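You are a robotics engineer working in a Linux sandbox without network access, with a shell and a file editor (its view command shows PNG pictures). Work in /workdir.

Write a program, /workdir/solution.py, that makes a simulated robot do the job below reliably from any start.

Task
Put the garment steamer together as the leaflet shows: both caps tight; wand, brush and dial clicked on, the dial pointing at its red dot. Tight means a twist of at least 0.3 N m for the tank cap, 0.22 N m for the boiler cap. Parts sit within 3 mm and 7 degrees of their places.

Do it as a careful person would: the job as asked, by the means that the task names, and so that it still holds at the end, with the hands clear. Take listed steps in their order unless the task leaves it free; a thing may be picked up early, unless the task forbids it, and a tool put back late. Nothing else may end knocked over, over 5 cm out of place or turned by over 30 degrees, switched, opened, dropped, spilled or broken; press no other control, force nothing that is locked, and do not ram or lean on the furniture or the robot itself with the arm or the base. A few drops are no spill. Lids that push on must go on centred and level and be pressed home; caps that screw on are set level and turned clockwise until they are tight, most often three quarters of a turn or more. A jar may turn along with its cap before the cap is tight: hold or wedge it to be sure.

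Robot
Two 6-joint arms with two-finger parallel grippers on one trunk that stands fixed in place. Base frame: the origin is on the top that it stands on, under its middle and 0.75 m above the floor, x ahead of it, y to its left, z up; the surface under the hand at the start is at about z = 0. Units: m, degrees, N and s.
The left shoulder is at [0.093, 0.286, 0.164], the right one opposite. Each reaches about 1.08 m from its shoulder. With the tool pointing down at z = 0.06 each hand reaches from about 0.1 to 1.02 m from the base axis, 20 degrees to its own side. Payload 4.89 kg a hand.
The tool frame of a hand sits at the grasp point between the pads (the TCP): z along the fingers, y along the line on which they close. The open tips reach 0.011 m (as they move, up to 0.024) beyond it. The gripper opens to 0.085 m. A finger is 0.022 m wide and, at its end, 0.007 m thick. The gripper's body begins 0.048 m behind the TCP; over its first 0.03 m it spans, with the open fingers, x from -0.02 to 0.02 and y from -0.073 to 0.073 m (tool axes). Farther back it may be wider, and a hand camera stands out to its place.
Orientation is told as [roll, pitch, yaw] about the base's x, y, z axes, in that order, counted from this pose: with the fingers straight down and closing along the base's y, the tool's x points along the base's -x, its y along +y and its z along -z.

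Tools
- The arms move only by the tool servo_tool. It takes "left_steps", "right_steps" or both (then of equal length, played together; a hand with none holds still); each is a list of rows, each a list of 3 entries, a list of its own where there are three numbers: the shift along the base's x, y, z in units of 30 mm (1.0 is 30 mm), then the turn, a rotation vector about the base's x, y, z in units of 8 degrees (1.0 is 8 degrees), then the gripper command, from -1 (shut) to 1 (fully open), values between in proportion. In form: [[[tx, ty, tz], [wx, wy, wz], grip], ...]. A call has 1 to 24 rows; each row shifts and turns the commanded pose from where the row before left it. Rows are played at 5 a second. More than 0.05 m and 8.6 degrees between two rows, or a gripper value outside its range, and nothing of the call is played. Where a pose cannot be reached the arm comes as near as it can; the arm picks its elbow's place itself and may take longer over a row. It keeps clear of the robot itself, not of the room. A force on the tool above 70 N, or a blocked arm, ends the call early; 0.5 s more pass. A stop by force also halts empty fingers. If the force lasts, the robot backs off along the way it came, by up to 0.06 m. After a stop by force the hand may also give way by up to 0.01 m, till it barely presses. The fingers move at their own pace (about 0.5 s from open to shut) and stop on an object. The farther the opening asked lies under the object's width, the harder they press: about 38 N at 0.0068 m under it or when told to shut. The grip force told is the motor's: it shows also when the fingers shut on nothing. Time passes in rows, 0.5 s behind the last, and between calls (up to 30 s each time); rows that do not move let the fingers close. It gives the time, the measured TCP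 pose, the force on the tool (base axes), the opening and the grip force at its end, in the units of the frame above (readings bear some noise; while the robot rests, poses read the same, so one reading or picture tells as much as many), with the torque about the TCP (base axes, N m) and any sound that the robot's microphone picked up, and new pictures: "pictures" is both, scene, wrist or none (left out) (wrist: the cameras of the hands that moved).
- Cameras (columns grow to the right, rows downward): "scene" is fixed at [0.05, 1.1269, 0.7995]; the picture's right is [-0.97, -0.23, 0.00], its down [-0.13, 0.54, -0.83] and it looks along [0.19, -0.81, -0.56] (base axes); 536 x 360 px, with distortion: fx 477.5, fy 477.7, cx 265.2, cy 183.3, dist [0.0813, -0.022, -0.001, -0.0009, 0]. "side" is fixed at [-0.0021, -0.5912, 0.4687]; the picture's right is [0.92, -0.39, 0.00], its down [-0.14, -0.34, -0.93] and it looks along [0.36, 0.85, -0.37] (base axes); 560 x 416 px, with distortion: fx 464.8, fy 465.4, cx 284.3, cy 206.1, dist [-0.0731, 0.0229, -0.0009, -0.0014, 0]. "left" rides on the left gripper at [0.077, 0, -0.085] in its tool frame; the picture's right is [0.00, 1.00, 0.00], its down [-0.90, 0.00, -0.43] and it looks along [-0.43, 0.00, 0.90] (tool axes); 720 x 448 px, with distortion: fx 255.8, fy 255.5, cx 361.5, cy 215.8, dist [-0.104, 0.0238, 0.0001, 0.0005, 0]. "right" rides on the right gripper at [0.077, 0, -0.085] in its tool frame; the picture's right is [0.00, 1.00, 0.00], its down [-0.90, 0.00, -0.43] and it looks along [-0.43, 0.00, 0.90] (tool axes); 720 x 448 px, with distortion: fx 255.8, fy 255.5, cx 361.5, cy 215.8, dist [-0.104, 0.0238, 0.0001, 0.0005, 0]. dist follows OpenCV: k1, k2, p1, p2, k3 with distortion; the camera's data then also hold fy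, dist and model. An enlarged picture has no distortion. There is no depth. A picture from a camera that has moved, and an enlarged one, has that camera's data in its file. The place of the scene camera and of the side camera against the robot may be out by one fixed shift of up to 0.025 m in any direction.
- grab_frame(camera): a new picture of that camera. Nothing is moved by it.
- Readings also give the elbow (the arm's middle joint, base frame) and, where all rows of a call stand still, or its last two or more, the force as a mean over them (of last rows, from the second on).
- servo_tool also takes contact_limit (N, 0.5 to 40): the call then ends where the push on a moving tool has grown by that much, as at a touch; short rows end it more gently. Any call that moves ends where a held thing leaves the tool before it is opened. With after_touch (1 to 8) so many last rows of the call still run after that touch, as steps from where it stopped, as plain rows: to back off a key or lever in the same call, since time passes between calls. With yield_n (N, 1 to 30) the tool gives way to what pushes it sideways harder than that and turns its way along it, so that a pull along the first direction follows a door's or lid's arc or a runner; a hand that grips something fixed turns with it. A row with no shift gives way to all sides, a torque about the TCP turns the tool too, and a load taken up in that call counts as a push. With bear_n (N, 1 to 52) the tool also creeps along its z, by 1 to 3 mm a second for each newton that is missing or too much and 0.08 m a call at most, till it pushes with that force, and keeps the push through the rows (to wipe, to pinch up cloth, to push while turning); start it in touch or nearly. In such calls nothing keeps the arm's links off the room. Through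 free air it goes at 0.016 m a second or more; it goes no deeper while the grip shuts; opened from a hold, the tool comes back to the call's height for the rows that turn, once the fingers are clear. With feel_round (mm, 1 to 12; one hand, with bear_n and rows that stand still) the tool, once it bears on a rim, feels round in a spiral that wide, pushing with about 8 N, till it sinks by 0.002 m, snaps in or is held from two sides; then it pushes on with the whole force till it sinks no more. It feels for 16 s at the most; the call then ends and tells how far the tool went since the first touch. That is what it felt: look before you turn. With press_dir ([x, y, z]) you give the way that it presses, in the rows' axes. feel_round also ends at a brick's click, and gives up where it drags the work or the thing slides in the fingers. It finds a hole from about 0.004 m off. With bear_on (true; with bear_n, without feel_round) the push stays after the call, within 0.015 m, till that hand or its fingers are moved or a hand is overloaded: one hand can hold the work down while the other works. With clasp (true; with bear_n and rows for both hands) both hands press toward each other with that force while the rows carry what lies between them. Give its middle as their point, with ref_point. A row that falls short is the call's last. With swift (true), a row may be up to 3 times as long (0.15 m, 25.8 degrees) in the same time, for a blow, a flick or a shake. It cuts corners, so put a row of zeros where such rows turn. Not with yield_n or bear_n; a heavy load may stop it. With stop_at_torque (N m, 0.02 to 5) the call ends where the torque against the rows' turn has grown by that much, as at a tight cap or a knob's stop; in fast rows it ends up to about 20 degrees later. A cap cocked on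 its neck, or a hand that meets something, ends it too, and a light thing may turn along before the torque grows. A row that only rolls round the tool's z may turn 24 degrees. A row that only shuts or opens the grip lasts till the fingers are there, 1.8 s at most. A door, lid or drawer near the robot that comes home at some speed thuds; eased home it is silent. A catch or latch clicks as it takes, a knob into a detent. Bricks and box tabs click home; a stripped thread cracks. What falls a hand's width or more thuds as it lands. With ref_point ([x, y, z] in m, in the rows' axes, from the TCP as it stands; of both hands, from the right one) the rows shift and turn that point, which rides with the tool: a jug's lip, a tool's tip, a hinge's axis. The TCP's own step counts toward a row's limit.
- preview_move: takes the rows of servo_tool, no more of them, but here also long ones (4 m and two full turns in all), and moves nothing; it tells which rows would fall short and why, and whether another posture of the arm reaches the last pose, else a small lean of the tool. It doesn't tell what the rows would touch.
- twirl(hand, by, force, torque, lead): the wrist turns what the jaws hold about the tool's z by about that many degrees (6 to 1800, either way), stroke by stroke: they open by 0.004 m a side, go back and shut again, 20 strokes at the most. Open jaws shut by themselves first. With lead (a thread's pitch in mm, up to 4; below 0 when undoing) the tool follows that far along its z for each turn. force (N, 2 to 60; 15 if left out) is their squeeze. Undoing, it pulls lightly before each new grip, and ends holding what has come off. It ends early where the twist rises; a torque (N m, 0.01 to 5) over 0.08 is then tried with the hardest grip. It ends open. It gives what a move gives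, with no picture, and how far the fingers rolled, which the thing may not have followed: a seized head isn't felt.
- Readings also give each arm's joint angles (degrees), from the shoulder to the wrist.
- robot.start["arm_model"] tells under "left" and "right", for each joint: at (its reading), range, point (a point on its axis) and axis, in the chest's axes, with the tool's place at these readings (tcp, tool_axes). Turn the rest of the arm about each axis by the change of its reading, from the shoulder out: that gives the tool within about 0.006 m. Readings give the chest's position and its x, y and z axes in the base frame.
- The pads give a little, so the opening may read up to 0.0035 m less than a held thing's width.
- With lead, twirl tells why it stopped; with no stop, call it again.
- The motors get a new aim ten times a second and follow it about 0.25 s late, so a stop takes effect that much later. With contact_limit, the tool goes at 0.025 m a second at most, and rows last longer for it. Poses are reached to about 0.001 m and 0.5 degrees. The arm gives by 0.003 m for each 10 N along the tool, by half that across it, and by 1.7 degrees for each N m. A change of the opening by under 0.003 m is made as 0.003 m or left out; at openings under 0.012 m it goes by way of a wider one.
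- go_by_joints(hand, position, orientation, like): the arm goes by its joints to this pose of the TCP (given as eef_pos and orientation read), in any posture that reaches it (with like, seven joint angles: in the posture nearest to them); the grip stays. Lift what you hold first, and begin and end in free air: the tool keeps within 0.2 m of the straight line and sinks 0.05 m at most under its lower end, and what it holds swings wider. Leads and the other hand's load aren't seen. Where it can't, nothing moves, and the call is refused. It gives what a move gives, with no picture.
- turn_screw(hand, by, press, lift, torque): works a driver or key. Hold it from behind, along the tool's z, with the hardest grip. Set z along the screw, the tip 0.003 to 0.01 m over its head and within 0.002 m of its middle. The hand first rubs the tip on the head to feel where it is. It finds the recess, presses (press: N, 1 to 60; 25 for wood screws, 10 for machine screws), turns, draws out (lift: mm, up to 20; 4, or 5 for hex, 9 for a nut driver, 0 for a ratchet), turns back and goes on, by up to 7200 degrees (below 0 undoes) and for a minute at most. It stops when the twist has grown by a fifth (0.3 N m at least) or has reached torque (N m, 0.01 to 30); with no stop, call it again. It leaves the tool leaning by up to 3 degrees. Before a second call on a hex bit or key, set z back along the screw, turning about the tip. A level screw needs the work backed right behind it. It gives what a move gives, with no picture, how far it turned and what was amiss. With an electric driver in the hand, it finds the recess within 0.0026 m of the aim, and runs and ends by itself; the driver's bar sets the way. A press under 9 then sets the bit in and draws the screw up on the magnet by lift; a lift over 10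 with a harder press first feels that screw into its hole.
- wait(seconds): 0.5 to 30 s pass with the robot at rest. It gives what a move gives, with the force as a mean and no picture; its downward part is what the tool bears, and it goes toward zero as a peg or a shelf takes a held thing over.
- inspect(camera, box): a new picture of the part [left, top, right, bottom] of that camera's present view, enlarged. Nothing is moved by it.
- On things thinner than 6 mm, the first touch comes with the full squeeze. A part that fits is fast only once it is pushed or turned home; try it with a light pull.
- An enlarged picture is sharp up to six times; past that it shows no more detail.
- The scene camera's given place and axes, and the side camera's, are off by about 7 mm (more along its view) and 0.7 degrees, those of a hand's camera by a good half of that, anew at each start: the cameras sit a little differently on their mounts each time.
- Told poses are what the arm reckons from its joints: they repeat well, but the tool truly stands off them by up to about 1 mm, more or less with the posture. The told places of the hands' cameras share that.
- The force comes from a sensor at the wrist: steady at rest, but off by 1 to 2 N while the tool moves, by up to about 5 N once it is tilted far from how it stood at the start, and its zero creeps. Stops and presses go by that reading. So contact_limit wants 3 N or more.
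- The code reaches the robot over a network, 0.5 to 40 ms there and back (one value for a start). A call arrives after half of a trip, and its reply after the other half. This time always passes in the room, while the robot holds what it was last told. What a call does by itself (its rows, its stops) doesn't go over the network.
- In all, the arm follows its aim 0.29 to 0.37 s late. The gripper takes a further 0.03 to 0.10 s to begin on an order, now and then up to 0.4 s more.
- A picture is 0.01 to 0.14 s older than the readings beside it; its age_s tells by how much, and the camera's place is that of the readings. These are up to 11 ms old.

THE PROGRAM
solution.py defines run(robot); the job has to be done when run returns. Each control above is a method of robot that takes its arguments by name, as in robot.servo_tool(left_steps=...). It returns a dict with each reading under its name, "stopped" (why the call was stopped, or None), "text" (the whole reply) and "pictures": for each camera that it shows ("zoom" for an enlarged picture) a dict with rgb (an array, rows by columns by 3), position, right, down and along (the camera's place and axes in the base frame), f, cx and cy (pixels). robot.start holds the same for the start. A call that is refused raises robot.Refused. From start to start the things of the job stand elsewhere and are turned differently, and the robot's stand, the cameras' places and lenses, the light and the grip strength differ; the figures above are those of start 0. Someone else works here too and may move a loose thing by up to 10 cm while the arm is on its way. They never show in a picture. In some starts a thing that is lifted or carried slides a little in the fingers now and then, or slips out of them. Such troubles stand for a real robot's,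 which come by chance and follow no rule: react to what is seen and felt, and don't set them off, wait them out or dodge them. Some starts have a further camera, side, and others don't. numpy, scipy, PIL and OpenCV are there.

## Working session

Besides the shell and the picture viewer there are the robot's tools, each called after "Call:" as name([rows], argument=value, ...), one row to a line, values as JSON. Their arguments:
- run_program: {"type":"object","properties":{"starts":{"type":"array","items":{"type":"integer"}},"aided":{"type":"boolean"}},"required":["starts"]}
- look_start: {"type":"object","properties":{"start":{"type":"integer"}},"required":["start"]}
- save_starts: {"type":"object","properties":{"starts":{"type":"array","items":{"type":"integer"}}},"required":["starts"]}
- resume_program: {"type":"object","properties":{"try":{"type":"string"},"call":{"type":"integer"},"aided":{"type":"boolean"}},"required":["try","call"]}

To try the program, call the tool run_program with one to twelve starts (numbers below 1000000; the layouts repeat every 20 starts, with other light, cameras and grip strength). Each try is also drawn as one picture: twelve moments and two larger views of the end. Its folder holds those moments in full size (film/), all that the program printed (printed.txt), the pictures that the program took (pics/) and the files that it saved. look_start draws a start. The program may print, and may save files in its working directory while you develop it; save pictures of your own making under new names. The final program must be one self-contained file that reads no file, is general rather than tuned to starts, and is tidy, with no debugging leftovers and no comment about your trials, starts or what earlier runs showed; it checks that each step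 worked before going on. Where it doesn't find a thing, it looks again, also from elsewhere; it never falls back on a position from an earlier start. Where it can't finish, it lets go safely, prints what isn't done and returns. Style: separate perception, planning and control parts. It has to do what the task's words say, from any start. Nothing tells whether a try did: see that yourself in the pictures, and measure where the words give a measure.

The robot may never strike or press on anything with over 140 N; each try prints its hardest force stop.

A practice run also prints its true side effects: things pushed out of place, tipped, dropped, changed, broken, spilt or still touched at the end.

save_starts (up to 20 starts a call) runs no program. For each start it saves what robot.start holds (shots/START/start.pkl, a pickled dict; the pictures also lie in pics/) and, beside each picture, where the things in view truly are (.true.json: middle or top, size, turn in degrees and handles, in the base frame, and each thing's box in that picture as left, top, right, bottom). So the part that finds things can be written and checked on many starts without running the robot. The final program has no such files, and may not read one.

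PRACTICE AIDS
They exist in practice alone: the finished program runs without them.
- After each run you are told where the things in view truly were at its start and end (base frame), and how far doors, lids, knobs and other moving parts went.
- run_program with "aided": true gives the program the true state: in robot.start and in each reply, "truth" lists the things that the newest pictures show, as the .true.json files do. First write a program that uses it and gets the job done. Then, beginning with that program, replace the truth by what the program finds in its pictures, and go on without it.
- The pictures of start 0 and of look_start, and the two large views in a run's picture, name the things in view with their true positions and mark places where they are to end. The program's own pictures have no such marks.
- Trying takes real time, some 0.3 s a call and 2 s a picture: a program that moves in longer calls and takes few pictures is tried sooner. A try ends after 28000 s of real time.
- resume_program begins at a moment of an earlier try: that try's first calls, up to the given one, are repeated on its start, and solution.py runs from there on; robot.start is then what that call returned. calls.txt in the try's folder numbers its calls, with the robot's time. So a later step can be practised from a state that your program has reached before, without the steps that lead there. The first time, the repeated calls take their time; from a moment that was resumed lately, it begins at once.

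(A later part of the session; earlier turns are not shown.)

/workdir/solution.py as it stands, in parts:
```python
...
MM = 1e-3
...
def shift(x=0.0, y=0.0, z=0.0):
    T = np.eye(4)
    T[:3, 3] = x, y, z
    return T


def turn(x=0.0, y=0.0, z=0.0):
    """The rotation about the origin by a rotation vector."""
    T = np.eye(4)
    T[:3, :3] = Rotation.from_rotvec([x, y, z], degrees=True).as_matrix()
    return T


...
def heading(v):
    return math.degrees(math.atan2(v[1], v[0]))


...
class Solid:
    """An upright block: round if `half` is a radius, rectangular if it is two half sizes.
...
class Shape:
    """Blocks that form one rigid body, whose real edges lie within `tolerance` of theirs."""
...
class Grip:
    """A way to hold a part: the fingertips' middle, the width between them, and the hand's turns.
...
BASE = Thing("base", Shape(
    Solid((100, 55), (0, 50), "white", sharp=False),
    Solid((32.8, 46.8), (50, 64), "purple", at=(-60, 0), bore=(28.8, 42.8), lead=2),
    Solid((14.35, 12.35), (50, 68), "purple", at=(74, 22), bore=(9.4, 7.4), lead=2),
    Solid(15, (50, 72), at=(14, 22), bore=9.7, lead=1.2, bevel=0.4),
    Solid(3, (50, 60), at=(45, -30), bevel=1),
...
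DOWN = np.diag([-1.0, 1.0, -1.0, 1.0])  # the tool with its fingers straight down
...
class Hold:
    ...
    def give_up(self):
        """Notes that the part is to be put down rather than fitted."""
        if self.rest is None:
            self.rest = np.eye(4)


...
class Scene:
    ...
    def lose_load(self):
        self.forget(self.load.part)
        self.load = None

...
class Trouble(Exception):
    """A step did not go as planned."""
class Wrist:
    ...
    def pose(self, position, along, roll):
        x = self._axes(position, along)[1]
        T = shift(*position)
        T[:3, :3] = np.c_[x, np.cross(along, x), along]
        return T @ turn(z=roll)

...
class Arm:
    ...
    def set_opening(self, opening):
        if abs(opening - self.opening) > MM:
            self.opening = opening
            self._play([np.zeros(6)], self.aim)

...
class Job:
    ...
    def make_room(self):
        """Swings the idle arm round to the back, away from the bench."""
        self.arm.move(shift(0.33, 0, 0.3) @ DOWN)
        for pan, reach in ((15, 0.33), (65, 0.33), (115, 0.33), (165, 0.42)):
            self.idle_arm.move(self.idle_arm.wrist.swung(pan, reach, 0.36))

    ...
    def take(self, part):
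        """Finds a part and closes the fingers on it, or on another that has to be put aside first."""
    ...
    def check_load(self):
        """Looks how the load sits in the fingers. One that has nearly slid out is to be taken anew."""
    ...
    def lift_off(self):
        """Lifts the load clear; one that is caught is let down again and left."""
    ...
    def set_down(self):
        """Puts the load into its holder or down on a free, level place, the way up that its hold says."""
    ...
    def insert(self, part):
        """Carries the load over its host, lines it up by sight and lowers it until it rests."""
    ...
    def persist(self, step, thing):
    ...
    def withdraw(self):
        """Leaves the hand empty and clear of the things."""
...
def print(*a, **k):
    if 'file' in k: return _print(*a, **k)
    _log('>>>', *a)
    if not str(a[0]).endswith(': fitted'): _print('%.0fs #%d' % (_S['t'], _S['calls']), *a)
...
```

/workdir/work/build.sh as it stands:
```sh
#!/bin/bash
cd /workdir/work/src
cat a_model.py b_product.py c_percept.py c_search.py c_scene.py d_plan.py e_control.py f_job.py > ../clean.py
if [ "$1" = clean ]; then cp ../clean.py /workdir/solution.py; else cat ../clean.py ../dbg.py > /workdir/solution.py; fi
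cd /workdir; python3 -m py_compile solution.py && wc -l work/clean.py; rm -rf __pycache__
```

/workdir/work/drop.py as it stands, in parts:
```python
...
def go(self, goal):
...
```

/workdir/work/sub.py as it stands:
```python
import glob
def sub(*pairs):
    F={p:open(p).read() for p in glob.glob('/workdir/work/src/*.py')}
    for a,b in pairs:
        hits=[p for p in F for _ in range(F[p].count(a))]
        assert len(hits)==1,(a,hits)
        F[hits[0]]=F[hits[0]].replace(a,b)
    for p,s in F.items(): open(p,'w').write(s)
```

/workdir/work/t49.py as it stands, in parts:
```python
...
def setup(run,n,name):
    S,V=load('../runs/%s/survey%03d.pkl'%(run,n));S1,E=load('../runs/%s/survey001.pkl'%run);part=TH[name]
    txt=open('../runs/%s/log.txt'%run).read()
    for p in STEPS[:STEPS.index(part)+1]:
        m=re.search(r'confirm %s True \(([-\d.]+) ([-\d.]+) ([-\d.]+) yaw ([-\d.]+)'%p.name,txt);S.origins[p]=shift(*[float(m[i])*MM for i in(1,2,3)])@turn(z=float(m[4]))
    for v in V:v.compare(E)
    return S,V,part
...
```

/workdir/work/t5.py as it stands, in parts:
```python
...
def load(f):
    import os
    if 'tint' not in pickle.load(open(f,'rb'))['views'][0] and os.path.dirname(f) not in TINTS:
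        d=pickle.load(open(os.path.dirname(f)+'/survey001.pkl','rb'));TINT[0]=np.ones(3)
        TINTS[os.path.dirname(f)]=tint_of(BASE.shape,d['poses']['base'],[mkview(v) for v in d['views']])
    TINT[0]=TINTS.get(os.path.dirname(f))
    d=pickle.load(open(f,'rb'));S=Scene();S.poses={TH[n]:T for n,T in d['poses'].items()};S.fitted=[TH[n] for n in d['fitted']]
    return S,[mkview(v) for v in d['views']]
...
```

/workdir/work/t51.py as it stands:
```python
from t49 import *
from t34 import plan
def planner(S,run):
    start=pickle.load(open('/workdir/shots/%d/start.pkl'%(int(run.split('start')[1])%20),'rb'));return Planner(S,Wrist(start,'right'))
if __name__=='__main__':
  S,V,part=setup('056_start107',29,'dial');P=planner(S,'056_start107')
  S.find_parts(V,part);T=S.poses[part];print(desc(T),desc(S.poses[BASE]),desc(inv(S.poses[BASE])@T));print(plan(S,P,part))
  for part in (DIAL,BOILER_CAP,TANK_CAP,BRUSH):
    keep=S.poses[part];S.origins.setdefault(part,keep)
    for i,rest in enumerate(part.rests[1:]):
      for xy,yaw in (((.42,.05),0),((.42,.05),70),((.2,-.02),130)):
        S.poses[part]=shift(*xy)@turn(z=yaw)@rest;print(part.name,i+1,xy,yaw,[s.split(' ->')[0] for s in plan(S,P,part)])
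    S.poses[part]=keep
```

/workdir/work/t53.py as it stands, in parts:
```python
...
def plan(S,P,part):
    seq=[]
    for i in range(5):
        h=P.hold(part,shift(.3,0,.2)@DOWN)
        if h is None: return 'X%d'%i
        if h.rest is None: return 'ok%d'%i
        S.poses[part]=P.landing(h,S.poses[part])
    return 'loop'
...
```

View /tmp/m.png

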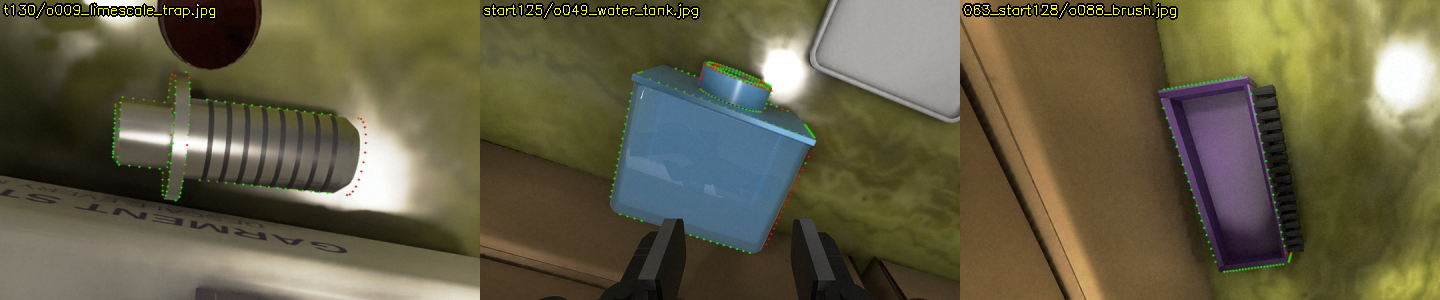

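```bash
cd /workdir/work; cat > /tmp/ed.py <<'E'
import sys; sys.path.insert(0,'/workdir/work')
from sub import sub
sub(
('''    holder=Shape(Solid(12.4, (0, 18), bore=9.2)))''','''    end_pinches=[Grip((0, 0, 27.5), 55, endwise=True)], holder=Shape(Solid(12.4, (0, 18), bore=9.2)))'''),
('''    holder=Shape(Solid(16, (0, 19), bore=12.7)))''','''    end_pinches=[Grip((0, 0, 35), 70, endwise=True)], holder=Shape(Solid(16, (0, 19), bore=12.7)))'''))
E
python3 /tmp/ed.py; ./build.sh
cat > t56.py <<'E'
from t51 import *
S,V,part=setup('063_start130',4,'limescale trap');P=planner(S,'063_start130');S,_=load('../runs/063_start130/c005.pkl')[0],0
S.origins[part]=shift(.245,.328,.004);P.scene=S;t=time.time();print(plan(S,P,part),time.time()-t)
E
timeout 200 python3 t56.py
cat > quick.py <<'E'

# ---- practice-only: drop one part a few times and stand it up again ----
def _upright(job, part):
    for _ in range(6):
        if not job.scene.load: job.take(part)
        if job.scene.load.part is part and job.scene.load.rest is None: return
        job.set_down()
    raise Trouble('not upright')
def _quick(robot):
    job = Job(robot); rng = np.random.default_rng(int(robot.start['pictures']['right']['rgb'].sum()))
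    job.make_room(); job.persist(job.survey, BASE); s = job.scene; arm = job.arm
    for part in PARTS:
        _upright(job, part); job.lift_off(); load = s.load; o = s.origins[part][:2, 3]; b = s.poses[BASE][:2, 3]
        xy = np.array([rng.uniform(.3, .4), o[1] + .45 * (b[1] - o[1])])
        job.go(shift(*xy, .22) @ turn(z=heading(arm.pose[:, 0]) - 180) @ DOWN)
        shut = arm.opening; arm.set_opening((load.grip.width + 3) * MM); arm.set_opening(shut); s.lose_load(); print('DROPPED', part.name)
        try:
            job.persist(functools.partial(_upright, job), part); job.lift_off(); job.check_load(); print('HELD UPRIGHT', part.name)
            s.load.give_up(); job.set_down()
        except Trouble as t: print('FAILED', t); job.withdraw()
    job.withdraw()
_run = _quick
E
sed -n '/^_hold = Planner.hold/,/^Planner.hold = hold/p' drop.py >> quick.py; cat quick.py >> ../solution.py; echo "PARTS=[BRUSH]" >> ../solution.py
```

```text
1867 work/clean.py
['(0, 0, 27.5) l11 d17 -> (200.0 72.7 8.4 yaw 90.0 tilt 83.0)', '(0, 0, 57) l29 d12 fit'] 13.649622917175293
```

Call:
run_program(starts=[120,122,123,124,125,127,131,133])

```text
start 120: the program crashed; ended at 225 s after 144 calls; force stops 0; side effects: none; picture: runs/064_start120/film.png
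truly, at the start (base frame, m): steamer base middle [0.32, 0.087, 0.036], turned 159.0 degrees; limescale trap middle [0.245, 0.328, 0.032], turned -90.0 degrees; seal ring middle [0.219, -0.068, 0.008], turned -91.0 degrees; water tank middle [0.415, 0.3, 0.045], turned -90.0 degrees; filter cartridge middle [0.33, 0.326, 0.039], turned -90.0 degrees; boiler cap middle [0.287, -0.051, 0.022], turned 80.0 degrees; steam dial middle [0.211, 0.282, 0.012], turned -140.0 degrees; tank cap middle [0.285, 0.28, 0.02], turned -90.0 degrees; steam wand middle [0.427, -0.07, 0.072], turned -91.0 degrees; fabric brush middle [0.359, -0.069, 0.013], turned -91.0 degrees; front flap middle [0.57, 0.533, 0.295], turned to 0.0 degrees (shut 0.0, open 90.0); front flap middle [0.572, 0.537, 0.211], turned to 0.0 degrees (shut 0.0, open 90.0); front flap middle [0.575, 0.523, 0.379], turned to 0.0 degrees (shut 0.0, open 90.0); front flap middle [0.578, 0.54, 0.127], turned to 0.0 degrees (shut 0.0, open 90.0); steamer leaflet middle [0.69, 0.108, 0.3], turned -90.0 degrees; front flap middle [0.569, 0.506, 0.462], turned to 0.0 degrees (shut 0.0, open 90.0)
truly, at the end (base frame, m): steamer base middle [0.32, 0.087, 0.036], turned 159.0 degrees; limescale trap middle [0.245, 0.328, 0.032], turned -90.0 degrees; seal ring middle [0.219, -0.068, 0.008], turned -91.0 degrees; water tank middle [0.415, 0.3, 0.045], turned -90.0 degrees; filter cartridge middle [0.33, 0.326, 0.039], turned -90.0 degrees; boiler cap middle [0.287, -0.051, 0.022], turned 80.0 degrees; steam dial middle [0.211, 0.282, 0.012], turned -140.0 degrees; tank cap middle [0.285, 0.28, 0.02], turned -90.0 degrees; steam wand middle [0.427, -0.07, 0.072], turned -91.0 degrees; fabric brush middle [0.199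, 0.189, 0.009], turned 60.0 degrees; tank tray middle [0.325, 0.3, 0.012], turned -90.0 degrees; bagged navy top middle [0.317, 0.527, 0.032], turned -88.0 degrees; wand tray middle [0.327, -0.069, 0.011], turned -91.0 degrees; bagged checked shirt middle [0.372, 0.541, 0.013], turned -89.0 degrees; front flap middle [0.573, 0.166, 0.043], turned to 0.0 degrees (shut 0.0, open 90.0); front flap middle [0.579, 0.165, 0.127], turned to 0.0 degrees (shut 0.0, open 90.0)
truly, parts that move: front flap turns from 0 (shut) to 90 (open) degrees: 0 at the start, 0 to 0 on the way, 0 at the end; front flap turns from 0 (shut) to 90 (open) degrees: 0 at the start, 0 to 0 on the way, 0 at the end; front flap turns from 0 (shut) to 90 (open) degrees: 0 at the start, 0 to 0 on the way, 0 at the end; front flap turns from 0 (shut) to 90 (open) degrees: 0 at the start, 0 to 0 on the way, 0 at the end; front flap turns from 0 (shut) to 90 (open) degrees: 0 at the start, 0 to 0 on the way, 0 at the end; front flap turns from 0 (shut) to 90 (open) degrees: 0 at the start, 0 to 0 on the way, 0 at the end; front flap turns from 0 (shut) to 90 (open) degrees: 0 at the start, 0 to 0 on the way, 0 at the end; front flap turns from 0 (shut) to 90 (open) degrees: 0 at the start, 0 to 0 on the way, 0 at the end
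Traceback (most recent call last):
  File "solution.py", line 1946, in run
    try: _run(_Proxy(robot))
         ~~~~^^^^^^^^^^^^^^^
  File "solution.py", line 1960, in _quick
    _upright(job, part); job.lift_off(); load = s.load; o = s.origins[part][:2, 3]; b = s.poses[BASE][:2, 3]
    ~~~~~~~~^^^^^^^^^^^
  File "solution.py", line 1955, in _upright
    raise Trouble('not upright')
<run_path>.Trouble: not upright

start 122: the program ran to its end; ended at 322 s after 181 calls; force stops 0; side effects: none; picture: runs/064_start122/film.png
truly, at the start (base frame, m): steamer base middle [0.294, 0.108, 0.036], turned -108.0 degrees; limescale trap middle [0.245, 0.328, 0.032], turned -90.0 degrees; seal ring middle [0.217, -0.1, 0.008], turned -90.0 degrees; water tank middle [0.415, 0.3, 0.045], turned -90.0 degrees; filter cartridge middle [0.33, 0.326, 0.039], turned -90.0 degrees; boiler cap middle [0.289, -0.1, 0.022], turned -90.0 degrees; steam dial middle [0.211, 0.282, 0.012], turned -140.0 degrees; tank cap middle [0.285, 0.28, 0.02], turned -90.0 degrees; steam wand middle [0.425, -0.1, 0.072], turned -90.0 degrees; fabric brush middle [0.357, -0.1, 0.013], turned -90.0 degrees; front flap middle [0.57, 0.533, 0.295], turned to 0.0 degrees (shut 0.0, open 90.0); front flap middle [0.572, 0.537, 0.211], turned to 0.0 degrees (shut 0.0, open 90.0); front flap middle [0.575, 0.523, 0.379], turned to 0.0 degrees (shut 0.0, open 90.0); front flap middle [0.569, 0.506, 0.462], turned to 0.0 degrees (shut 0.0, open 90.0); front flap middle [0.578, 0.54, 0.127], turned to 0.0 degrees (shut 0.0, open 90.0); steamer leaflet middle [0.69, 0.108, 0.3], turned -90.0 degrees
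truly, at the end (base frame, m): steamer base middle [0.294, 0.108, 0.036], turned -108.0 degrees; limescale trap middle [0.245, 0.328, 0.032], turned -90.0 degrees; seal ring middle [0.217, -0.1, 0.008], turned -90.0 degrees; water tank middle [0.415, 0.3, 0.045], turned -90.0 degrees; filter cartridge middle [0.33, 0.326, 0.039], turned -90.0 degrees; boiler cap middle [0.289, -0.1, 0.022], turned -90.0 degrees; steam dial middle [0.211, 0.282, 0.012], turned -140.0 degrees; tank cap middle [0.285, 0.28, 0.02], turned -90.0 degrees; steam wand middle [0.425, -0.1, 0.072], turned -90.0 degrees; fabric brush middle [0.451, 0.0, 0.009], turned -90.0 degrees; wand tray middle [0.325, -0.1, 0.011], turned -90.0 degrees; front flap middle [0.579, 0.165, 0.127], turned to 0.0 degrees (shut 0.0, open 90.0); front flap middle [0.573, 0.166, 0.043], turned to 0.0 degrees (shut 0.0, open 90.0); ribbon middle [0.661, -0.075, 0.001], its own corners [[0.726, -0.046, 0.001], [0.725, -0.097, 0.001], [0.72, -0.115, 0.001], [0.728, -0.064, 0.001]], 100% lying open; steamer leaflet middle [0.69, 0.108, 0.3], turned -90.0 degrees; mailer box lid middle [0.721, 0.167, 0.082], turned to -0.0 degrees (shut 0.0, open 112.0)
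truly, parts that move: front flap turns from 0 (shut) to 90 (open) degrees: 0 at the start, 0 to 0 on the way, 0 at the end; front flap turns from 0 (shut) to 90 (open) degrees: 0 at the start, 0 to 0 on the way, 0 at the end; front flap turns from 0 (shut) to 90 (open) degrees: 0 at the start, 0 to 0 on the way, 0 at the end; front flap turns from 0 (shut) to 90 (open) degrees: 0 at the start, 0 to 0 on the way, 0 at the end; front flap turns from 0 (shut) to 90 (open) degrees: 0 at the start, 0 to 0 on the way, 0 at the end; front flap turns from 0 (shut) to 90 (open) degrees: 0 at the start, 0 to 0 on the way, 0 at the end; front flap turns from 0 (shut) to 90 (open) degrees: 0 at the start, 0 to 0 on the way, 0 at the end; front flap turns from 0 (shut) to 90 (open) degrees: 0 at the start, 0 to 0 on the way, 0 at the end
127s #68 DROPPED brush
311s #173 HELD UPRIGHT brush

start 123: the program ran to its end; ended at 215 s after 124 calls; force stops 0; side effects: none; picture: runs/064_start123/film.png
truly, at the start (base frame, m): steamer base middle [0.204, 0.108, 0.036], turned 23.0 degrees; limescale trap middle [0.245, 0.328, 0.032], turned -90.0 degrees; seal ring middle [0.224, -0.094, 0.008], turned -176.0 degrees; water tank middle [0.415, 0.3, 0.045], turned -90.0 degrees; filter cartridge middle [0.33, 0.326, 0.039], turned -90.0 degrees; boiler cap middle [0.291, -0.053, 0.022], turned -17.0 degrees; steam dial middle [0.211, 0.282, 0.012], turned -140.0 degrees; tank cap middle [0.285, 0.28, 0.02], turned -90.0 degrees; steam wand middle [0.433, -0.088, 0.072], turned -94.0 degrees; fabric brush middle [0.364, -0.083, 0.013], turned -94.0 degrees; front flap middle [0.57, 0.533, 0.295], turned to 0.0 degrees (shut 0.0, open 90.0); front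 flap middle [0.572, 0.537, 0.211], turned to 0.0 degrees (shut 0.0, open 90.0); front flap middle [0.575, 0.523, 0.379], turned to 0.0 degrees (shut 0.0, open 90.0); front flap middle [0.578, 0.54, 0.127], turned to 0.0 degrees (shut 0.0, open 90.0); steamer leaflet middle [0.69, 0.108, 0.3], turned -90.0 degrees; front flap middle [0.569, 0.506, 0.462], turned to 0.0 degrees (shut 0.0, open 90.0)
truly, at the end (base frame, m): steamer base middle [0.204, 0.108, 0.036], turned 23.0 degrees; limescale trap middle [0.245, 0.328, 0.032], turned -90.0 degrees; seal ring middle [0.224, -0.094, 0.008], turned -176.0 degrees; water tank middle [0.415, 0.3, 0.045], turned -90.0 degrees; filter cartridge middle [0.33, 0.326, 0.039], turned -90.0 degrees; boiler cap middle [0.29, -0.054, 0.022], turned -19.0 degrees; steam dial middle [0.211, 0.282, 0.012], turned -140.0 degrees; tank cap middle [0.285, 0.28, 0.02], turned -90.0 degrees; steam wand middle [0.433, -0.088, 0.072], turned -94.0 degrees; fabric brush middle [0.451, 0.1, 0.009], turned -30.0 degrees; front flap middle [0.579, 0.165, 0.127], turned to 0.0 degrees (shut 0.0, open 90.0); front flap middle [0.573, 0.166, 0.043], turned to 0.0 degrees (shut 0.0, open 90.0); wand tray middle [0.333, -0.081, 0.011], turned -94.0 degrees; tank tray middle [0.325, 0.3, 0.012], turned -90.0 degrees; steamer leaflet middle [0.69, 0.108, 0.3], turned -90.0 degrees; mailer box lid middle [0.721, 0.166, 0.082], turned to -0.0 degrees (shut 0.0, open 112.0)
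truly, parts that move: front flap turns from 0 (shut) to 90 (open) degrees: 0 at the start, 0 to 0 on the way, 0 at the end; front flap turns from 0 (shut) to 90 (open) degrees: 0 at the start, 0 to 0 on the way, 0 at the end; front flap turns from 0 (shut) to 90 (open) degrees: 0 at the start, 0 to 0 on the way, 0 at the end; front flap turns from 0 (shut) to 90 (open) degrees: 0 at the start, 0 to 0 on the way, 0 at the end; front flap turns from 0 (shut) to 90 (open) degrees: 0 at the start, 0 to 0 on the way, 0 at the end; front flap turns from 0 (shut) to 90 (open) degrees: 0 at the start, 0 to 0 on the way, 0 at the end; front flap turns from 0 (shut) to 90 (open) degrees: 0 at the start, 0 to 0 on the way, 0 at the end; front flap turns from 0 (shut) to 90 (open) degrees: 0 at the start, 0 to 0 on the way, 0 at the end
118s #66 DROPPED brush
206s #116 HELD UPRIGHT brush

start 124: the program ran to its end; ended at 231 s after 133 calls; force stops 0; side effects: none; picture: runs/064_start124/film.png
truly, at the start (base frame, m): steamer base middle [0.304, 0.106, 0.036], turned -64.0 degrees; limescale trap middle [0.245, 0.328, 0.032], turned -90.0 degrees; seal ring middle [0.225, -0.084, 0.008], turned -89.0 degrees; water tank middle [0.415, 0.3, 0.045], turned -90.0 degrees; filter cartridge middle [0.33, 0.326, 0.039], turned -90.0 degrees; boiler cap middle [0.297, -0.083, 0.022], turned -89.0 degrees; steam dial middle [0.211, 0.282, 0.012], turned -140.0 degrees; tank cap middle [0.285, 0.28, 0.02], turned -90.0 degrees; steam wand middle [0.433, -0.081, 0.072], turned -89.0 degrees; fabric brush middle [0.364, -0.082, 0.013], turned -89.0 degrees; front flap middle [0.57, 0.533, 0.295], turned to 0.0 degrees (shut 0.0, open 90.0); front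 flap middle [0.575, 0.523, 0.379], turned to 0.0 degrees (shut 0.0, open 90.0); front flap middle [0.569, 0.506, 0.462], turned to 0.0 degrees (shut 0.0, open 90.0); front flap middle [0.572, 0.537, 0.211], turned to 0.0 degrees (shut 0.0, open 90.0); front flap middle [0.569, 0.498, 0.546], turned to 0.0 degrees (shut 0.0, open 90.0); mailer box lid middle [0.718, 0.533, 0.334], turned to -0.0 degrees (shut 0.0, open 112.0)
truly, at the end (base frame, m): steamer base middle [0.304, 0.106, 0.036], turned -64.0 degrees; limescale trap middle [0.245, 0.328, 0.032], turned -90.0 degrees; seal ring middle [0.225, -0.084, 0.008], turned -89.0 degrees; water tank middle [0.415, 0.3, 0.045], turned -90.0 degrees; filter cartridge middle [0.33, 0.326, 0.039], turned -90.0 degrees; boiler cap middle [0.294, -0.079, 0.022], turned -90.0 degrees; steam dial middle [0.211, 0.282, 0.012], turned -140.0 degrees; tank cap middle [0.285, 0.28, 0.02], turned -90.0 degrees; steam wand middle [0.433, -0.081, 0.072], turned -89.0 degrees; fabric brush middle [0.45, 0.19, 0.009], turned -180.0 degrees; front flap middle [0.579, 0.165, 0.127], turned to 0.0 degrees (shut 0.0, open 90.0); front flap middle [0.573, 0.166, 0.043], turned to 0.0 degrees (shut 0.0, open 90.0); tank tray middle [0.325, 0.3, 0.012], turned -90.0 degrees; mailer box lid middle [0.721, 0.166, 0.082], turned to -0.0 degrees (shut 0.0, open 112.0); mailer box middle [0.727, 0.164, 0.126], turned -90.0 degrees; mailer box middle [0.721, 0.166, 0.042], turned -90.0 degrees
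truly, parts that move: front flap turns from 0 (shut) to 90 (open) degrees: 0 at the start, 0 to 0 on the way, 0 at the end; front flap turns from 0 (shut) to 90 (open) degrees: 0 at the start, 0 to 0 on the way, 0 at the end; front flap turns from 0 (shut) to 90 (open) degrees: 0 at the start, 0 to 0 on the way, 0 at the end; front flap turns from 0 (shut) to 90 (open) degrees: 0 at the start, 0 to 0 on the way, 0 at the end; front flap turns from 0 (shut) to 90 (open) degrees: 0 at the start, 0 to 0 on the way, 0 at the end; mailer box lid turns from 0 (shut) to 112 (open) degrees: -0 at the start, -0 to -0 on the way, -0 at the end; front flap turns from 0 (shut) to 90 (open) degrees: 0 at the start, 0 to 0 on the way, 0 at the end; front flap turns from 0 (shut) to 90 (open) degrees: 0 at the start, 0 to 0 on the way, 0 at the end
124s #67 DROPPED brush
175s #88 brush: the fingers met something
221s #125 HELD UPRIGHT brush

start 125: the program crashed; ended at 86 s after 41 calls; force stops 0; side effects: none; picture: runs/064_start125/film.png
truly, at the start (base frame, m): steamer base middle [0.242, 0.126, 0.036], turned -179.0 degrees; limescale trap middle [0.245, 0.328, 0.032], turned -90.0 degrees; seal ring middle [0.227, -0.088, 0.008], turned -93.0 degrees; water tank middle [0.415, 0.3, 0.045], turned -90.0 degrees; filter cartridge middle [0.33, 0.326, 0.039], turned -90.0 degrees; boiler cap middle [0.298, -0.075, 0.022], turned -93.0 degrees; steam dial middle [0.211, 0.282, 0.012], turned -140.0 degrees; tank cap middle [0.285, 0.28, 0.02], turned -90.0 degrees; steam wand middle [0.434, -0.097, 0.072], turned -93.0 degrees; fabric brush middle [0.366, -0.094, 0.013], turned -93.0 degrees; front flap middle [0.57, 0.533, 0.295], turned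 to 0.0 degrees (shut 0.0, open 90.0); front flap middle [0.572, 0.537, 0.211], turned to 0.0 degrees (shut 0.0, open 90.0); front flap middle [0.575, 0.523, 0.379], turned to 0.0 degrees (shut 0.0, open 90.0); steamer leaflet middle [0.698, 0.104, 0.3], turned -90.0 degrees; front flap middle [0.578, 0.54, 0.127], turned to 0.0 degrees (shut 0.0, open 90.0); front flap middle [0.569, 0.506, 0.462], turned to 0.0 degrees (shut 0.0, open 90.0)
truly, at the end (base frame, m): steamer base middle [0.242, 0.126, 0.036], turned -179.0 degrees; limescale trap middle [0.245, 0.328, 0.032], turned -90.0 degrees; seal ring middle [0.227, -0.088, 0.008], turned -93.0 degrees; water tank middle [0.415, 0.3, 0.045], turned -90.0 degrees; filter cartridge middle [0.33, 0.326, 0.039], turned -90.0 degrees; boiler cap middle [0.298, -0.075, 0.022], turned -93.0 degrees; steam dial middle [0.211, 0.282, 0.012], turned -140.0 degrees; tank cap middle [0.285, 0.28, 0.02], turned -90.0 degrees; steam wand middle [0.434, -0.097, 0.072], turned -93.0 degrees; fabric brush middle [0.366, -0.09, 0.016], turned -92.0 degrees; wand tray middle [0.335, -0.092, 0.011], turned -93.0 degrees; bagged black top middle [0.307, -0.334, 0.014], turned -92.0 degrees; ribbon middle [0.661, -0.075, 0.001], its own corners [[0.726, -0.046, 0.001], [0.725, -0.097, 0.001], [0.72, -0.115, 0.001], [0.728, -0.064, 0.001]], 100% lying open; front flap middle [0.581, 0.162, 0.043], turned to 0.0 degrees (shut 0.0, open 90.0); bagged grey top middle [0.279, -0.341, 0.033], turned -91.0 degrees; front flap middle [0.588, 0.161, 0.127], turned to 0.0 degrees (shut 0.0, open 90.0)
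truly, parts that move: front flap turns from 0 (shut) to 90 (open) degrees: 0 at the start, 0 to 0 on the way, 0 at the end; front flap turns from 0 (shut) to 90 (open) degrees: 0 at the start, 0 to 0 on the way, 0 at the end; front flap turns from 0 (shut) to 90 (open) degrees: 0 at the start, 0 to 0 on the way, 0 at the end; front flap turns from 0 (shut) to 90 (open) degrees: 0 at the start, 0 to 0 on the way, 0 at the end; front flap turns from 0 (shut) to 90 (open) degrees: 0 at the start, 0 to 0 on the way, 0 at the end; front flap turns from 0 (shut) to 90 (open) degrees: 0 at the start, 0 to 0 on the way, 0 at the end; front flap turns from 0 (shut) to 90 (open) degrees: 0 at the start, 0 to 0 on the way, 0 at the end; front flap turns from 0 (shut) to 90 (open) degrees: 0 at the start, 0 to 0 on the way, 0 at the end
Traceback (most recent call last):
  File "solution.py", line 1946, in run
    try: _run(_Proxy(robot))
         ~~~~^^^^^^^^^^^^^^^
  File "solution.py", line 1960, in _quick
    _upright(job, part); job.lift_off(); load = s.load; o = s.origins[part][:2, 3]; b = s.poses[BASE][:2, 3]
    ~~~~~~~~^^^^^^^^^^^
  File "solution.py", line 1954, in _upright
    job.set_down()
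    ~~~~~~~~~~~~^^
  File "solution.py", line 1668, in set_down
    self.lift_off()
    ~~~~~~~~~~~~~^^
  File "solution.py", line 1656, in lift_off
    if arm.probe(raised(start, 0.025), 10, 5 * MM):
       ~~~~~~~~~^^^^^^^^^^^^^^^^^^^^^^^^^^^^^^^^^^
  File "solution.py", line 1445, in probe
    raise Trouble(self.stopped)
<run_path>.Trouble: stopped in row 6 (right hand): the held thing left the tool; the commanded pose is now the measured one

start 127: the program ran to its end; ended at 189 s after 101 calls; force stops 0; side effects: none; picture: runs/064_start127/film.png
truly, at the start (base frame, m): steamer base middle [0.223, 0.058, 0.036], turned -177.0 degrees; limescale trap middle [0.245, 0.278, 0.032], turned -90.0 degrees; seal ring middle [0.223, -0.127, 0.008], turned -91.0 degrees; water tank middle [0.415, 0.25, 0.045], turned -90.0 degrees; filter cartridge middle [0.33, 0.276, 0.039], turned -90.0 degrees; boiler cap middle [0.295, -0.127, 0.022], turned -91.0 degrees; steam dial middle [0.211, 0.232, 0.012], turned -140.0 degrees; tank cap middle [0.285, 0.23, 0.02], turned -90.0 degrees; steam wand middle [0.431, -0.129, 0.072], turned -91.0 degrees; fabric brush middle [0.363, -0.128, 0.013], turned -91.0 degrees; front flap middle [0.57, 0.483, 0.295], turned to 0.0 degrees (shut 0.0, open 90.0); front flap middle [0.572, 0.487, 0.211], turned to 0.0 degrees (shut 0.0, open 90.0); front flap middle [0.575, 0.473, 0.379], turned to 0.0 degrees (shut 0.0, open 90.0); front flap middle [0.578, 0.49, 0.127], turned to 0.0 degrees (shut 0.0, open 90.0); front flap middle [0.569, 0.456, 0.462], turned to 0.0 degrees (shut 0.0, open 90.0); mailer box middle [0.718, 0.483, 0.294], turned -90.0 degrees
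truly, at the end (base frame, m): steamer base middle [0.223, 0.058, 0.036], turned -177.0 degrees; limescale trap middle [0.245, 0.278, 0.032], turned -90.0 degrees; seal ring middle [0.223, -0.127, 0.008], turned -91.0 degrees; water tank middle [0.415, 0.25, 0.045], turned -90.0 degrees; filter cartridge middle [0.33, 0.276, 0.039], turned -90.0 degrees; boiler cap middle [0.295, -0.127, 0.022], turned -91.0 degrees; steam dial middle [0.211, 0.232, 0.012], turned -140.0 degrees; tank cap middle [0.285, 0.23, 0.02], turned -90.0 degrees; steam wand middle [0.431, -0.129, 0.072], turned -91.0 degrees; fabric brush middle [0.451, 0.1, 0.009], turned -90.0 degrees; front flap middle [0.579, 0.115, 0.127], turned to 0.0 degrees (shut 0.0, open 90.0); front flap middle [0.573, 0.116, 0.043], turned to 0.0 degrees (shut 0.0, open 90.0); tank tray middle [0.325, 0.25, 0.012], turned -90.0 degrees; mailer box lid middle [0.721, 0.116, 0.082], turned to -0.0 degrees (shut 0.0, open 112.0); wand tray middle [0.331, -0.128, 0.011], turned -91.0 degrees; steamer leaflet middle [0.69, 0.058, 0.3], turned -90.0 degrees
truly, parts that move: front flap turns from 0 (shut) to 90 (open) degrees: 0 at the start, 0 to 0 on the way, 0 at the end; front flap turns from 0 (shut) to 90 (open) degrees: 0 at the start, 0 to 0 on the way, 0 at the end; front flap turns from 0 (shut) to 90 (open) degrees: 0 at the start, 0 to 0 on the way, 0 at the end; front flap turns from 0 (shut) to 90 (open) degrees: 0 at the start, 0 to 0 on the way, 0 at the end; front flap turns from 0 (shut) to 90 (open) degrees: 0 at the start, 0 to 0 on the way, 0 at the end; front flap turns from 0 (shut) to 90 (open) degrees: 0 at the start, 0 to 0 on the way, 0 at the end; front flap turns from 0 (shut) to 90 (open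) degrees: 0 at the start, 0 to 0 on the way, 0 at the end; front flap turns from 0 (shut) to 90 (open) degrees: 0 at the start, 0 to 0 on the way, 0 at the end
119s #67 DROPPED brush
176s #91 HELD UPRIGHT brush

start 131: the program ran to its end; ended at 211 s after 123 calls; force stops 0; side effects: none; picture: runs/064_start131/film.png
truly, at the start (base frame, m): steamer base middle [0.206, 0.009, 0.036], turned 173.0 degrees; limescale trap middle [0.245, 0.228, 0.032], turned -90.0 degrees; seal ring middle [0.224, -0.187, 0.008], turned -90.0 degrees; water tank middle [0.415, 0.2, 0.045], turned -90.0 degrees; filter cartridge middle [0.33, 0.226, 0.039], turned -90.0 degrees; boiler cap middle [0.296, -0.188, 0.022], turned -90.0 degrees; steam dial middle [0.211, 0.182, 0.012], turned -140.0 degrees; tank cap middle [0.285, 0.18, 0.02], turned -90.0 degrees; steam wand middle [0.432, -0.188, 0.072], turned -90.0 degrees; fabric brush middle [0.364, -0.188, 0.013], turned -90.0 degrees; steamer leaflet middle [0.69, 0.008, 0.3], turned -90.0 degrees; front flap middle [0.579, 0.065, 0.127], turned to 0.0 degrees (shut 0.0, open 90.0); dust flap middle [0.73, -0.103, 0.132], turned to 0.0 degrees (shut 0.0, open 60.0); front flap middle [0.57, 0.433, 0.295], turned to 0.0 degrees (shut 0.0, open 90.0); front flap middle [0.575, 0.423, 0.379], turned to 0.0 degrees (shut 0.0, open 90.0); ribbon middle [0.661, -0.175, 0.001], its own corners [[0.726, -0.146, 0.001], [0.725, -0.197, 0.001], [0.72, -0.215, 0.001], [0.728, -0.164, 0.001]], 100% lying open
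truly, at the end (base frame, m): steamer base middle [0.206, 0.009, 0.036], turned 173.0 degrees; limescale trap middle [0.245, 0.228, 0.032], turned -90.0 degrees; seal ring middle [0.224, -0.187, 0.008], turned -90.0 degrees; water tank middle [0.415, 0.2, 0.045], turned -90.0 degrees; filter cartridge middle [0.33, 0.226, 0.039], turned -90.0 degrees; boiler cap middle [0.296, -0.188, 0.022], turned -90.0 degrees; steam dial middle [0.211, 0.182, 0.012], turned -140.0 degrees; tank cap middle [0.285, 0.18, 0.02], turned -90.0 degrees; steam wand middle [0.432, -0.188, 0.072], turned -90.0 degrees; fabric brush middle [0.451, 0.0, 0.009], turned -90.0 degrees; front flap middle [0.579, 0.065, 0.127], turned to 0.0 degrees (shut 0.0, open 90.0); front flap middle [0.573, 0.066, 0.043], turned to 0.0 degrees (shut 0.0, open 90.0); wand tray middle [0.332, -0.188, 0.011], turned -90.0 degrees; tank tray middle [0.325, 0.2, 0.012], turned -90.0 degrees; steamer leaflet middle [0.69, 0.008, 0.3], turned -90.0 degrees; mailer box lid middle [0.721, 0.067, 0.082], turned to -0.0 degrees (shut 0.0, open 112.0)
truly, parts that move: front flap turns from 0 (shut) to 90 (open) degrees: 0 at the start, 0 to 0 on the way, 0 at the end; dust flap turns from 0 (shut) to 60 (open) degrees: 0 at the start, 0 to 0 on the way, 0 at the end; front flap turns from 0 (shut) to 90 (open) degrees: 0 at the start, 0 to 0 on the way, 0 at the end; front flap turns from 0 (shut) to 90 (open) degrees: 0 at the start, 0 to 0 on the way, 0 at the end; front flap turns from 0 (shut) to 90 (open) degrees: 0 at the start, 0 to 0 on the way, 0 at the end; front flap turns from 0 (shut) to 90 (open) degrees: 0 at the start, 0 to 0 on the way, 0 at the end; front flap turns from 0 (shut) to 90 (open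) degrees: 0 at the start, 0 to 0 on the way, 0 at the end; front flap turns from 0 (shut) to 90 (open) degrees: 0 at the start, 0 to 0 on the way, 0 at the end
117s #66 DROPPED brush
202s #115 HELD UPRIGHT brush

start 133: the program ran to its end; ended at 512 s after 265 calls; force stops 0; side effects: none; picture: runs/064_start133/film.png
truly, at the start (base frame, m): steamer base middle [0.195, 0.083, 0.036], turned 173.0 degrees; limescale trap middle [0.245, 0.328, 0.032], turned -90.0 degrees; seal ring middle [0.217, -0.067, 0.008], turned -87.0 degrees; water tank middle [0.415, 0.3, 0.045], turned -90.0 degrees; filter cartridge middle [0.33, 0.326, 0.039], turned -90.0 degrees; boiler cap middle [0.289, -0.062, 0.022], turned -87.0 degrees; steam dial middle [0.211, 0.282, 0.012], turned -140.0 degrees; tank cap middle [0.285, 0.28, 0.02], turned -90.0 degrees; steam wand middle [0.425, -0.054, 0.072], turned -87.0 degrees; fabric brush middle [0.356, -0.058, 0.013], turned -87.0 degrees; front flap middle [0.57, 0.533, 0.295], turned to 0.0 degrees (shut 0.0, open 90.0); front flap middle [0.572, 0.537, 0.211], turned to 0.0 degrees (shut 0.0, open 90.0); front flap middle [0.575, 0.523, 0.379], turned to 0.0 degrees (shut 0.0, open 90.0); steamer leaflet middle [0.69, 0.108, 0.3], turned -90.0 degrees; front flap middle [0.578, 0.54, 0.127], turned to 0.0 degrees (shut 0.0, open 90.0); front flap middle [0.569, 0.506, 0.462], turned to 0.0 degrees (shut 0.0, open 90.0)
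truly, at the end (base frame, m): steamer base middle [0.259, 0.081, 0.036], turned -179.0 degrees; limescale trap middle [0.245, 0.328, 0.032], turned -90.0 degrees; seal ring middle [0.217, -0.067, 0.008], turned -87.0 degrees; water tank middle [0.415, 0.3, 0.045], turned -90.0 degrees; filter cartridge middle [0.33, 0.326, 0.039], turned -90.0 degrees; boiler cap middle [0.289, -0.063, 0.022], turned -87.0 degrees; steam dial middle [0.211, 0.282, 0.012], turned -140.0 degrees; tank cap middle [0.285, 0.28, 0.02], turned -90.0 degrees; steam wand middle [0.425, -0.055, 0.072], turned -87.0 degrees; fabric brush middle [0.45, 0.098, 0.009], turned 150.0 degrees; front flap middle [0.579, 0.165, 0.127], turned to 0.0 degrees (shut 0.0, open 90.0); front flap middle [0.573, 0.166, 0.043], turned to 0.0 degrees (shut 0.0, open 90.0); wand tray middle [0.325, -0.06, 0.011], turned -87.0 degrees; tank tray middle [0.325, 0.3, 0.012], turned -90.0 degrees; steamer leaflet middle [0.69, 0.108, 0.3], turned -90.0 degrees; mailer box lid middle [0.721, 0.166, 0.082], turned to -0.0 degrees (shut 0.0, open 112.0)
truly, parts that move: front flap turns from 0 (shut) to 90 (open) degrees: 0 at the start, 0 to 0 on the way, 0 at the end; front flap turns from 0 (shut) to 90 (open) degrees: 0 at the start, 0 to 0 on the way, 0 at the end; front flap turns from 0 (shut) to 90 (open) degrees: 0 at the start, 0 to 0 on the way, 0 at the end; front flap turns from 0 (shut) to 90 (open) degrees: 0 at the start, 0 to 0 on the way, 0 at the end; front flap turns from 0 (shut) to 90 (open) degrees: 0 at the start, 0 to 0 on the way, 0 at the end; front flap turns from 0 (shut) to 90 (open) degrees: 0 at the start, 0 to 0 on the way, 0 at the end; front flap turns from 0 (shut) to 90 (open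) degrees: 0 at the start, 0 to 0 on the way, 0 at the end; front flap turns from 0 (shut) to 90 (open) degrees: 0 at the start, 0 to 0 on the way, 0 at the end
129s #69 DROPPED brush
191s #95 brush: it is not properly in the fingers
483s #242 brush: not upright
501s #257 HELD UPRIGHT brush
```

```bash
cd /workdir; ls; ls work; cat work/build.sh; cat work/quick.py; ls runs | tail -12
```

```text
pics
runs
shots
solution.py
start0
work
a.txt
b.txt
basefit.pk
bauto.sh
bdrop.sh
build.sh
cal0.py
clean.py
crowd.py
dbg.py
dims.py
dims2.py
drop.py
e1.py
e10.py
e11.py
e12.py
e13.py
e13_head.py
e2.py
e3.py
e4.py
e5.py
e6.py
e7.py
e8.py
e9.py
exp_head.py
geo.py
hang.py
inject.py
lay.py
lg.sh
lib0.py
lib1.py
m.png
m0.npy
m2.png
margins.py
mk151.py
mkstate.py
mock.py
mont.py
old_clean.py
quick.py
rect.py
src
src_v1
src_v10
src_v11
src_v2
src_v3
src_v4
src_v5
src_v6
src_v7
src_v8
src_v9
src_v9b
sub.py
t1.py
t10.py
t11.py
t12.py
t13.py
t14.py
t15.py
t16.py
t17.py
t18.py
t19.py
t2.py
t20.py
t21.py
t22.py
t23.py
t24.py
t25.py
t26.py
t27.py
t28.py
t29.py
t3.py
t30.py
t31.py
t32.py
t33.py
t34.py
t35.py
t36.py
t37.py
t38.py
t39.py
t4.py
t40.py
t41.py
t42.py
t43.py
t44.py
t45.py
t46.py
t47.py
t48.py
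t49.py
t5.py
t50.py
t51.py
t52.py
t53.py
t54.py
t55.py
t56.py
t6.py
t7.py
t8.py
t9.py
#!/bin/bash
cd /workdir/work/src
cat a_model.py b_product.py c_percept.py c_search.py c_scene.py d_plan.py e_control.py f_job.py > ../clean.py
if [ "$1" = clean ]; then cp ../clean.py /workdir/solution.py; else cat ../clean.py ../dbg.py > /workdir/solution.py; fi
cd /workdir; python3 -m py_compile solution.py && wc -l work/clean.py; rm -rf __pycache__

# ---- practice-only: drop one part a few times and stand it up again ----
def _upright(job, part):
    for _ in range(6):
        if not job.scene.load: job.take(part)
        if job.scene.load.part is part and job.scene.load.rest is None: return
        job.set_down()
    raise Trouble('not upright')
def _quick(robot):
    job = Job(robot); rng = np.random.default_rng(int(robot.start['pictures']['right']['rgb'].sum()))
    job.make_room(); job.persist(job.survey, BASE); s = job.scene; arm = job.arm
    for part in PARTS:
        _upright(job, part); job.lift_off(); load = s.load; o = s.origins[part][:2, 3]; b = s.poses[BASE][:2, 3]
        xy = np.array([rng.uniform(.3, .4), o[1] + .45 * (b[1] - o[1])])
        job.go(shift(*xy, .22) @ turn(z=heading(arm.pose[:, 0]) - 180) @ DOWN)
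        shut = arm.opening; arm.set_opening((load.grip.width + 3) * MM); arm.set_opening(shut); s.lose_load(); print('DROPPED', part.name)
        try:
            job.persist(functools.partial(_upright, job), part); job.lift_off(); job.check_load(); print('HELD UPRIGHT', part.name)
            s.load.give_up(); job.set_down()
        except Trouble as t: print('FAILED', t); job.withdraw()
    job.withdraw()
_run = _quick
_hold = Planner.hold
def hold(self, part, *a):
    t = _time.time(); h = _hold(self, part, *a); T = self.scene.poses[part]
    if h is None or h.grip is not part.grip: _log('hold', part.name, _d(T), None if h is None else ('lean %.0f rest %s depth %.0f' % (180 - tilt(h.tool_at(T)), None if h.rest is None else round(tilt(h.rest)), h.depth / MM)), '%.0fs' % (_time.time() - t))
    return h
Planner.hold = hold
063_start128
063_start129
063_start130
063_start132
064_start120
064_start122
064_start123
064_start124
064_start125
064_start127
064_start131
064_start133
```

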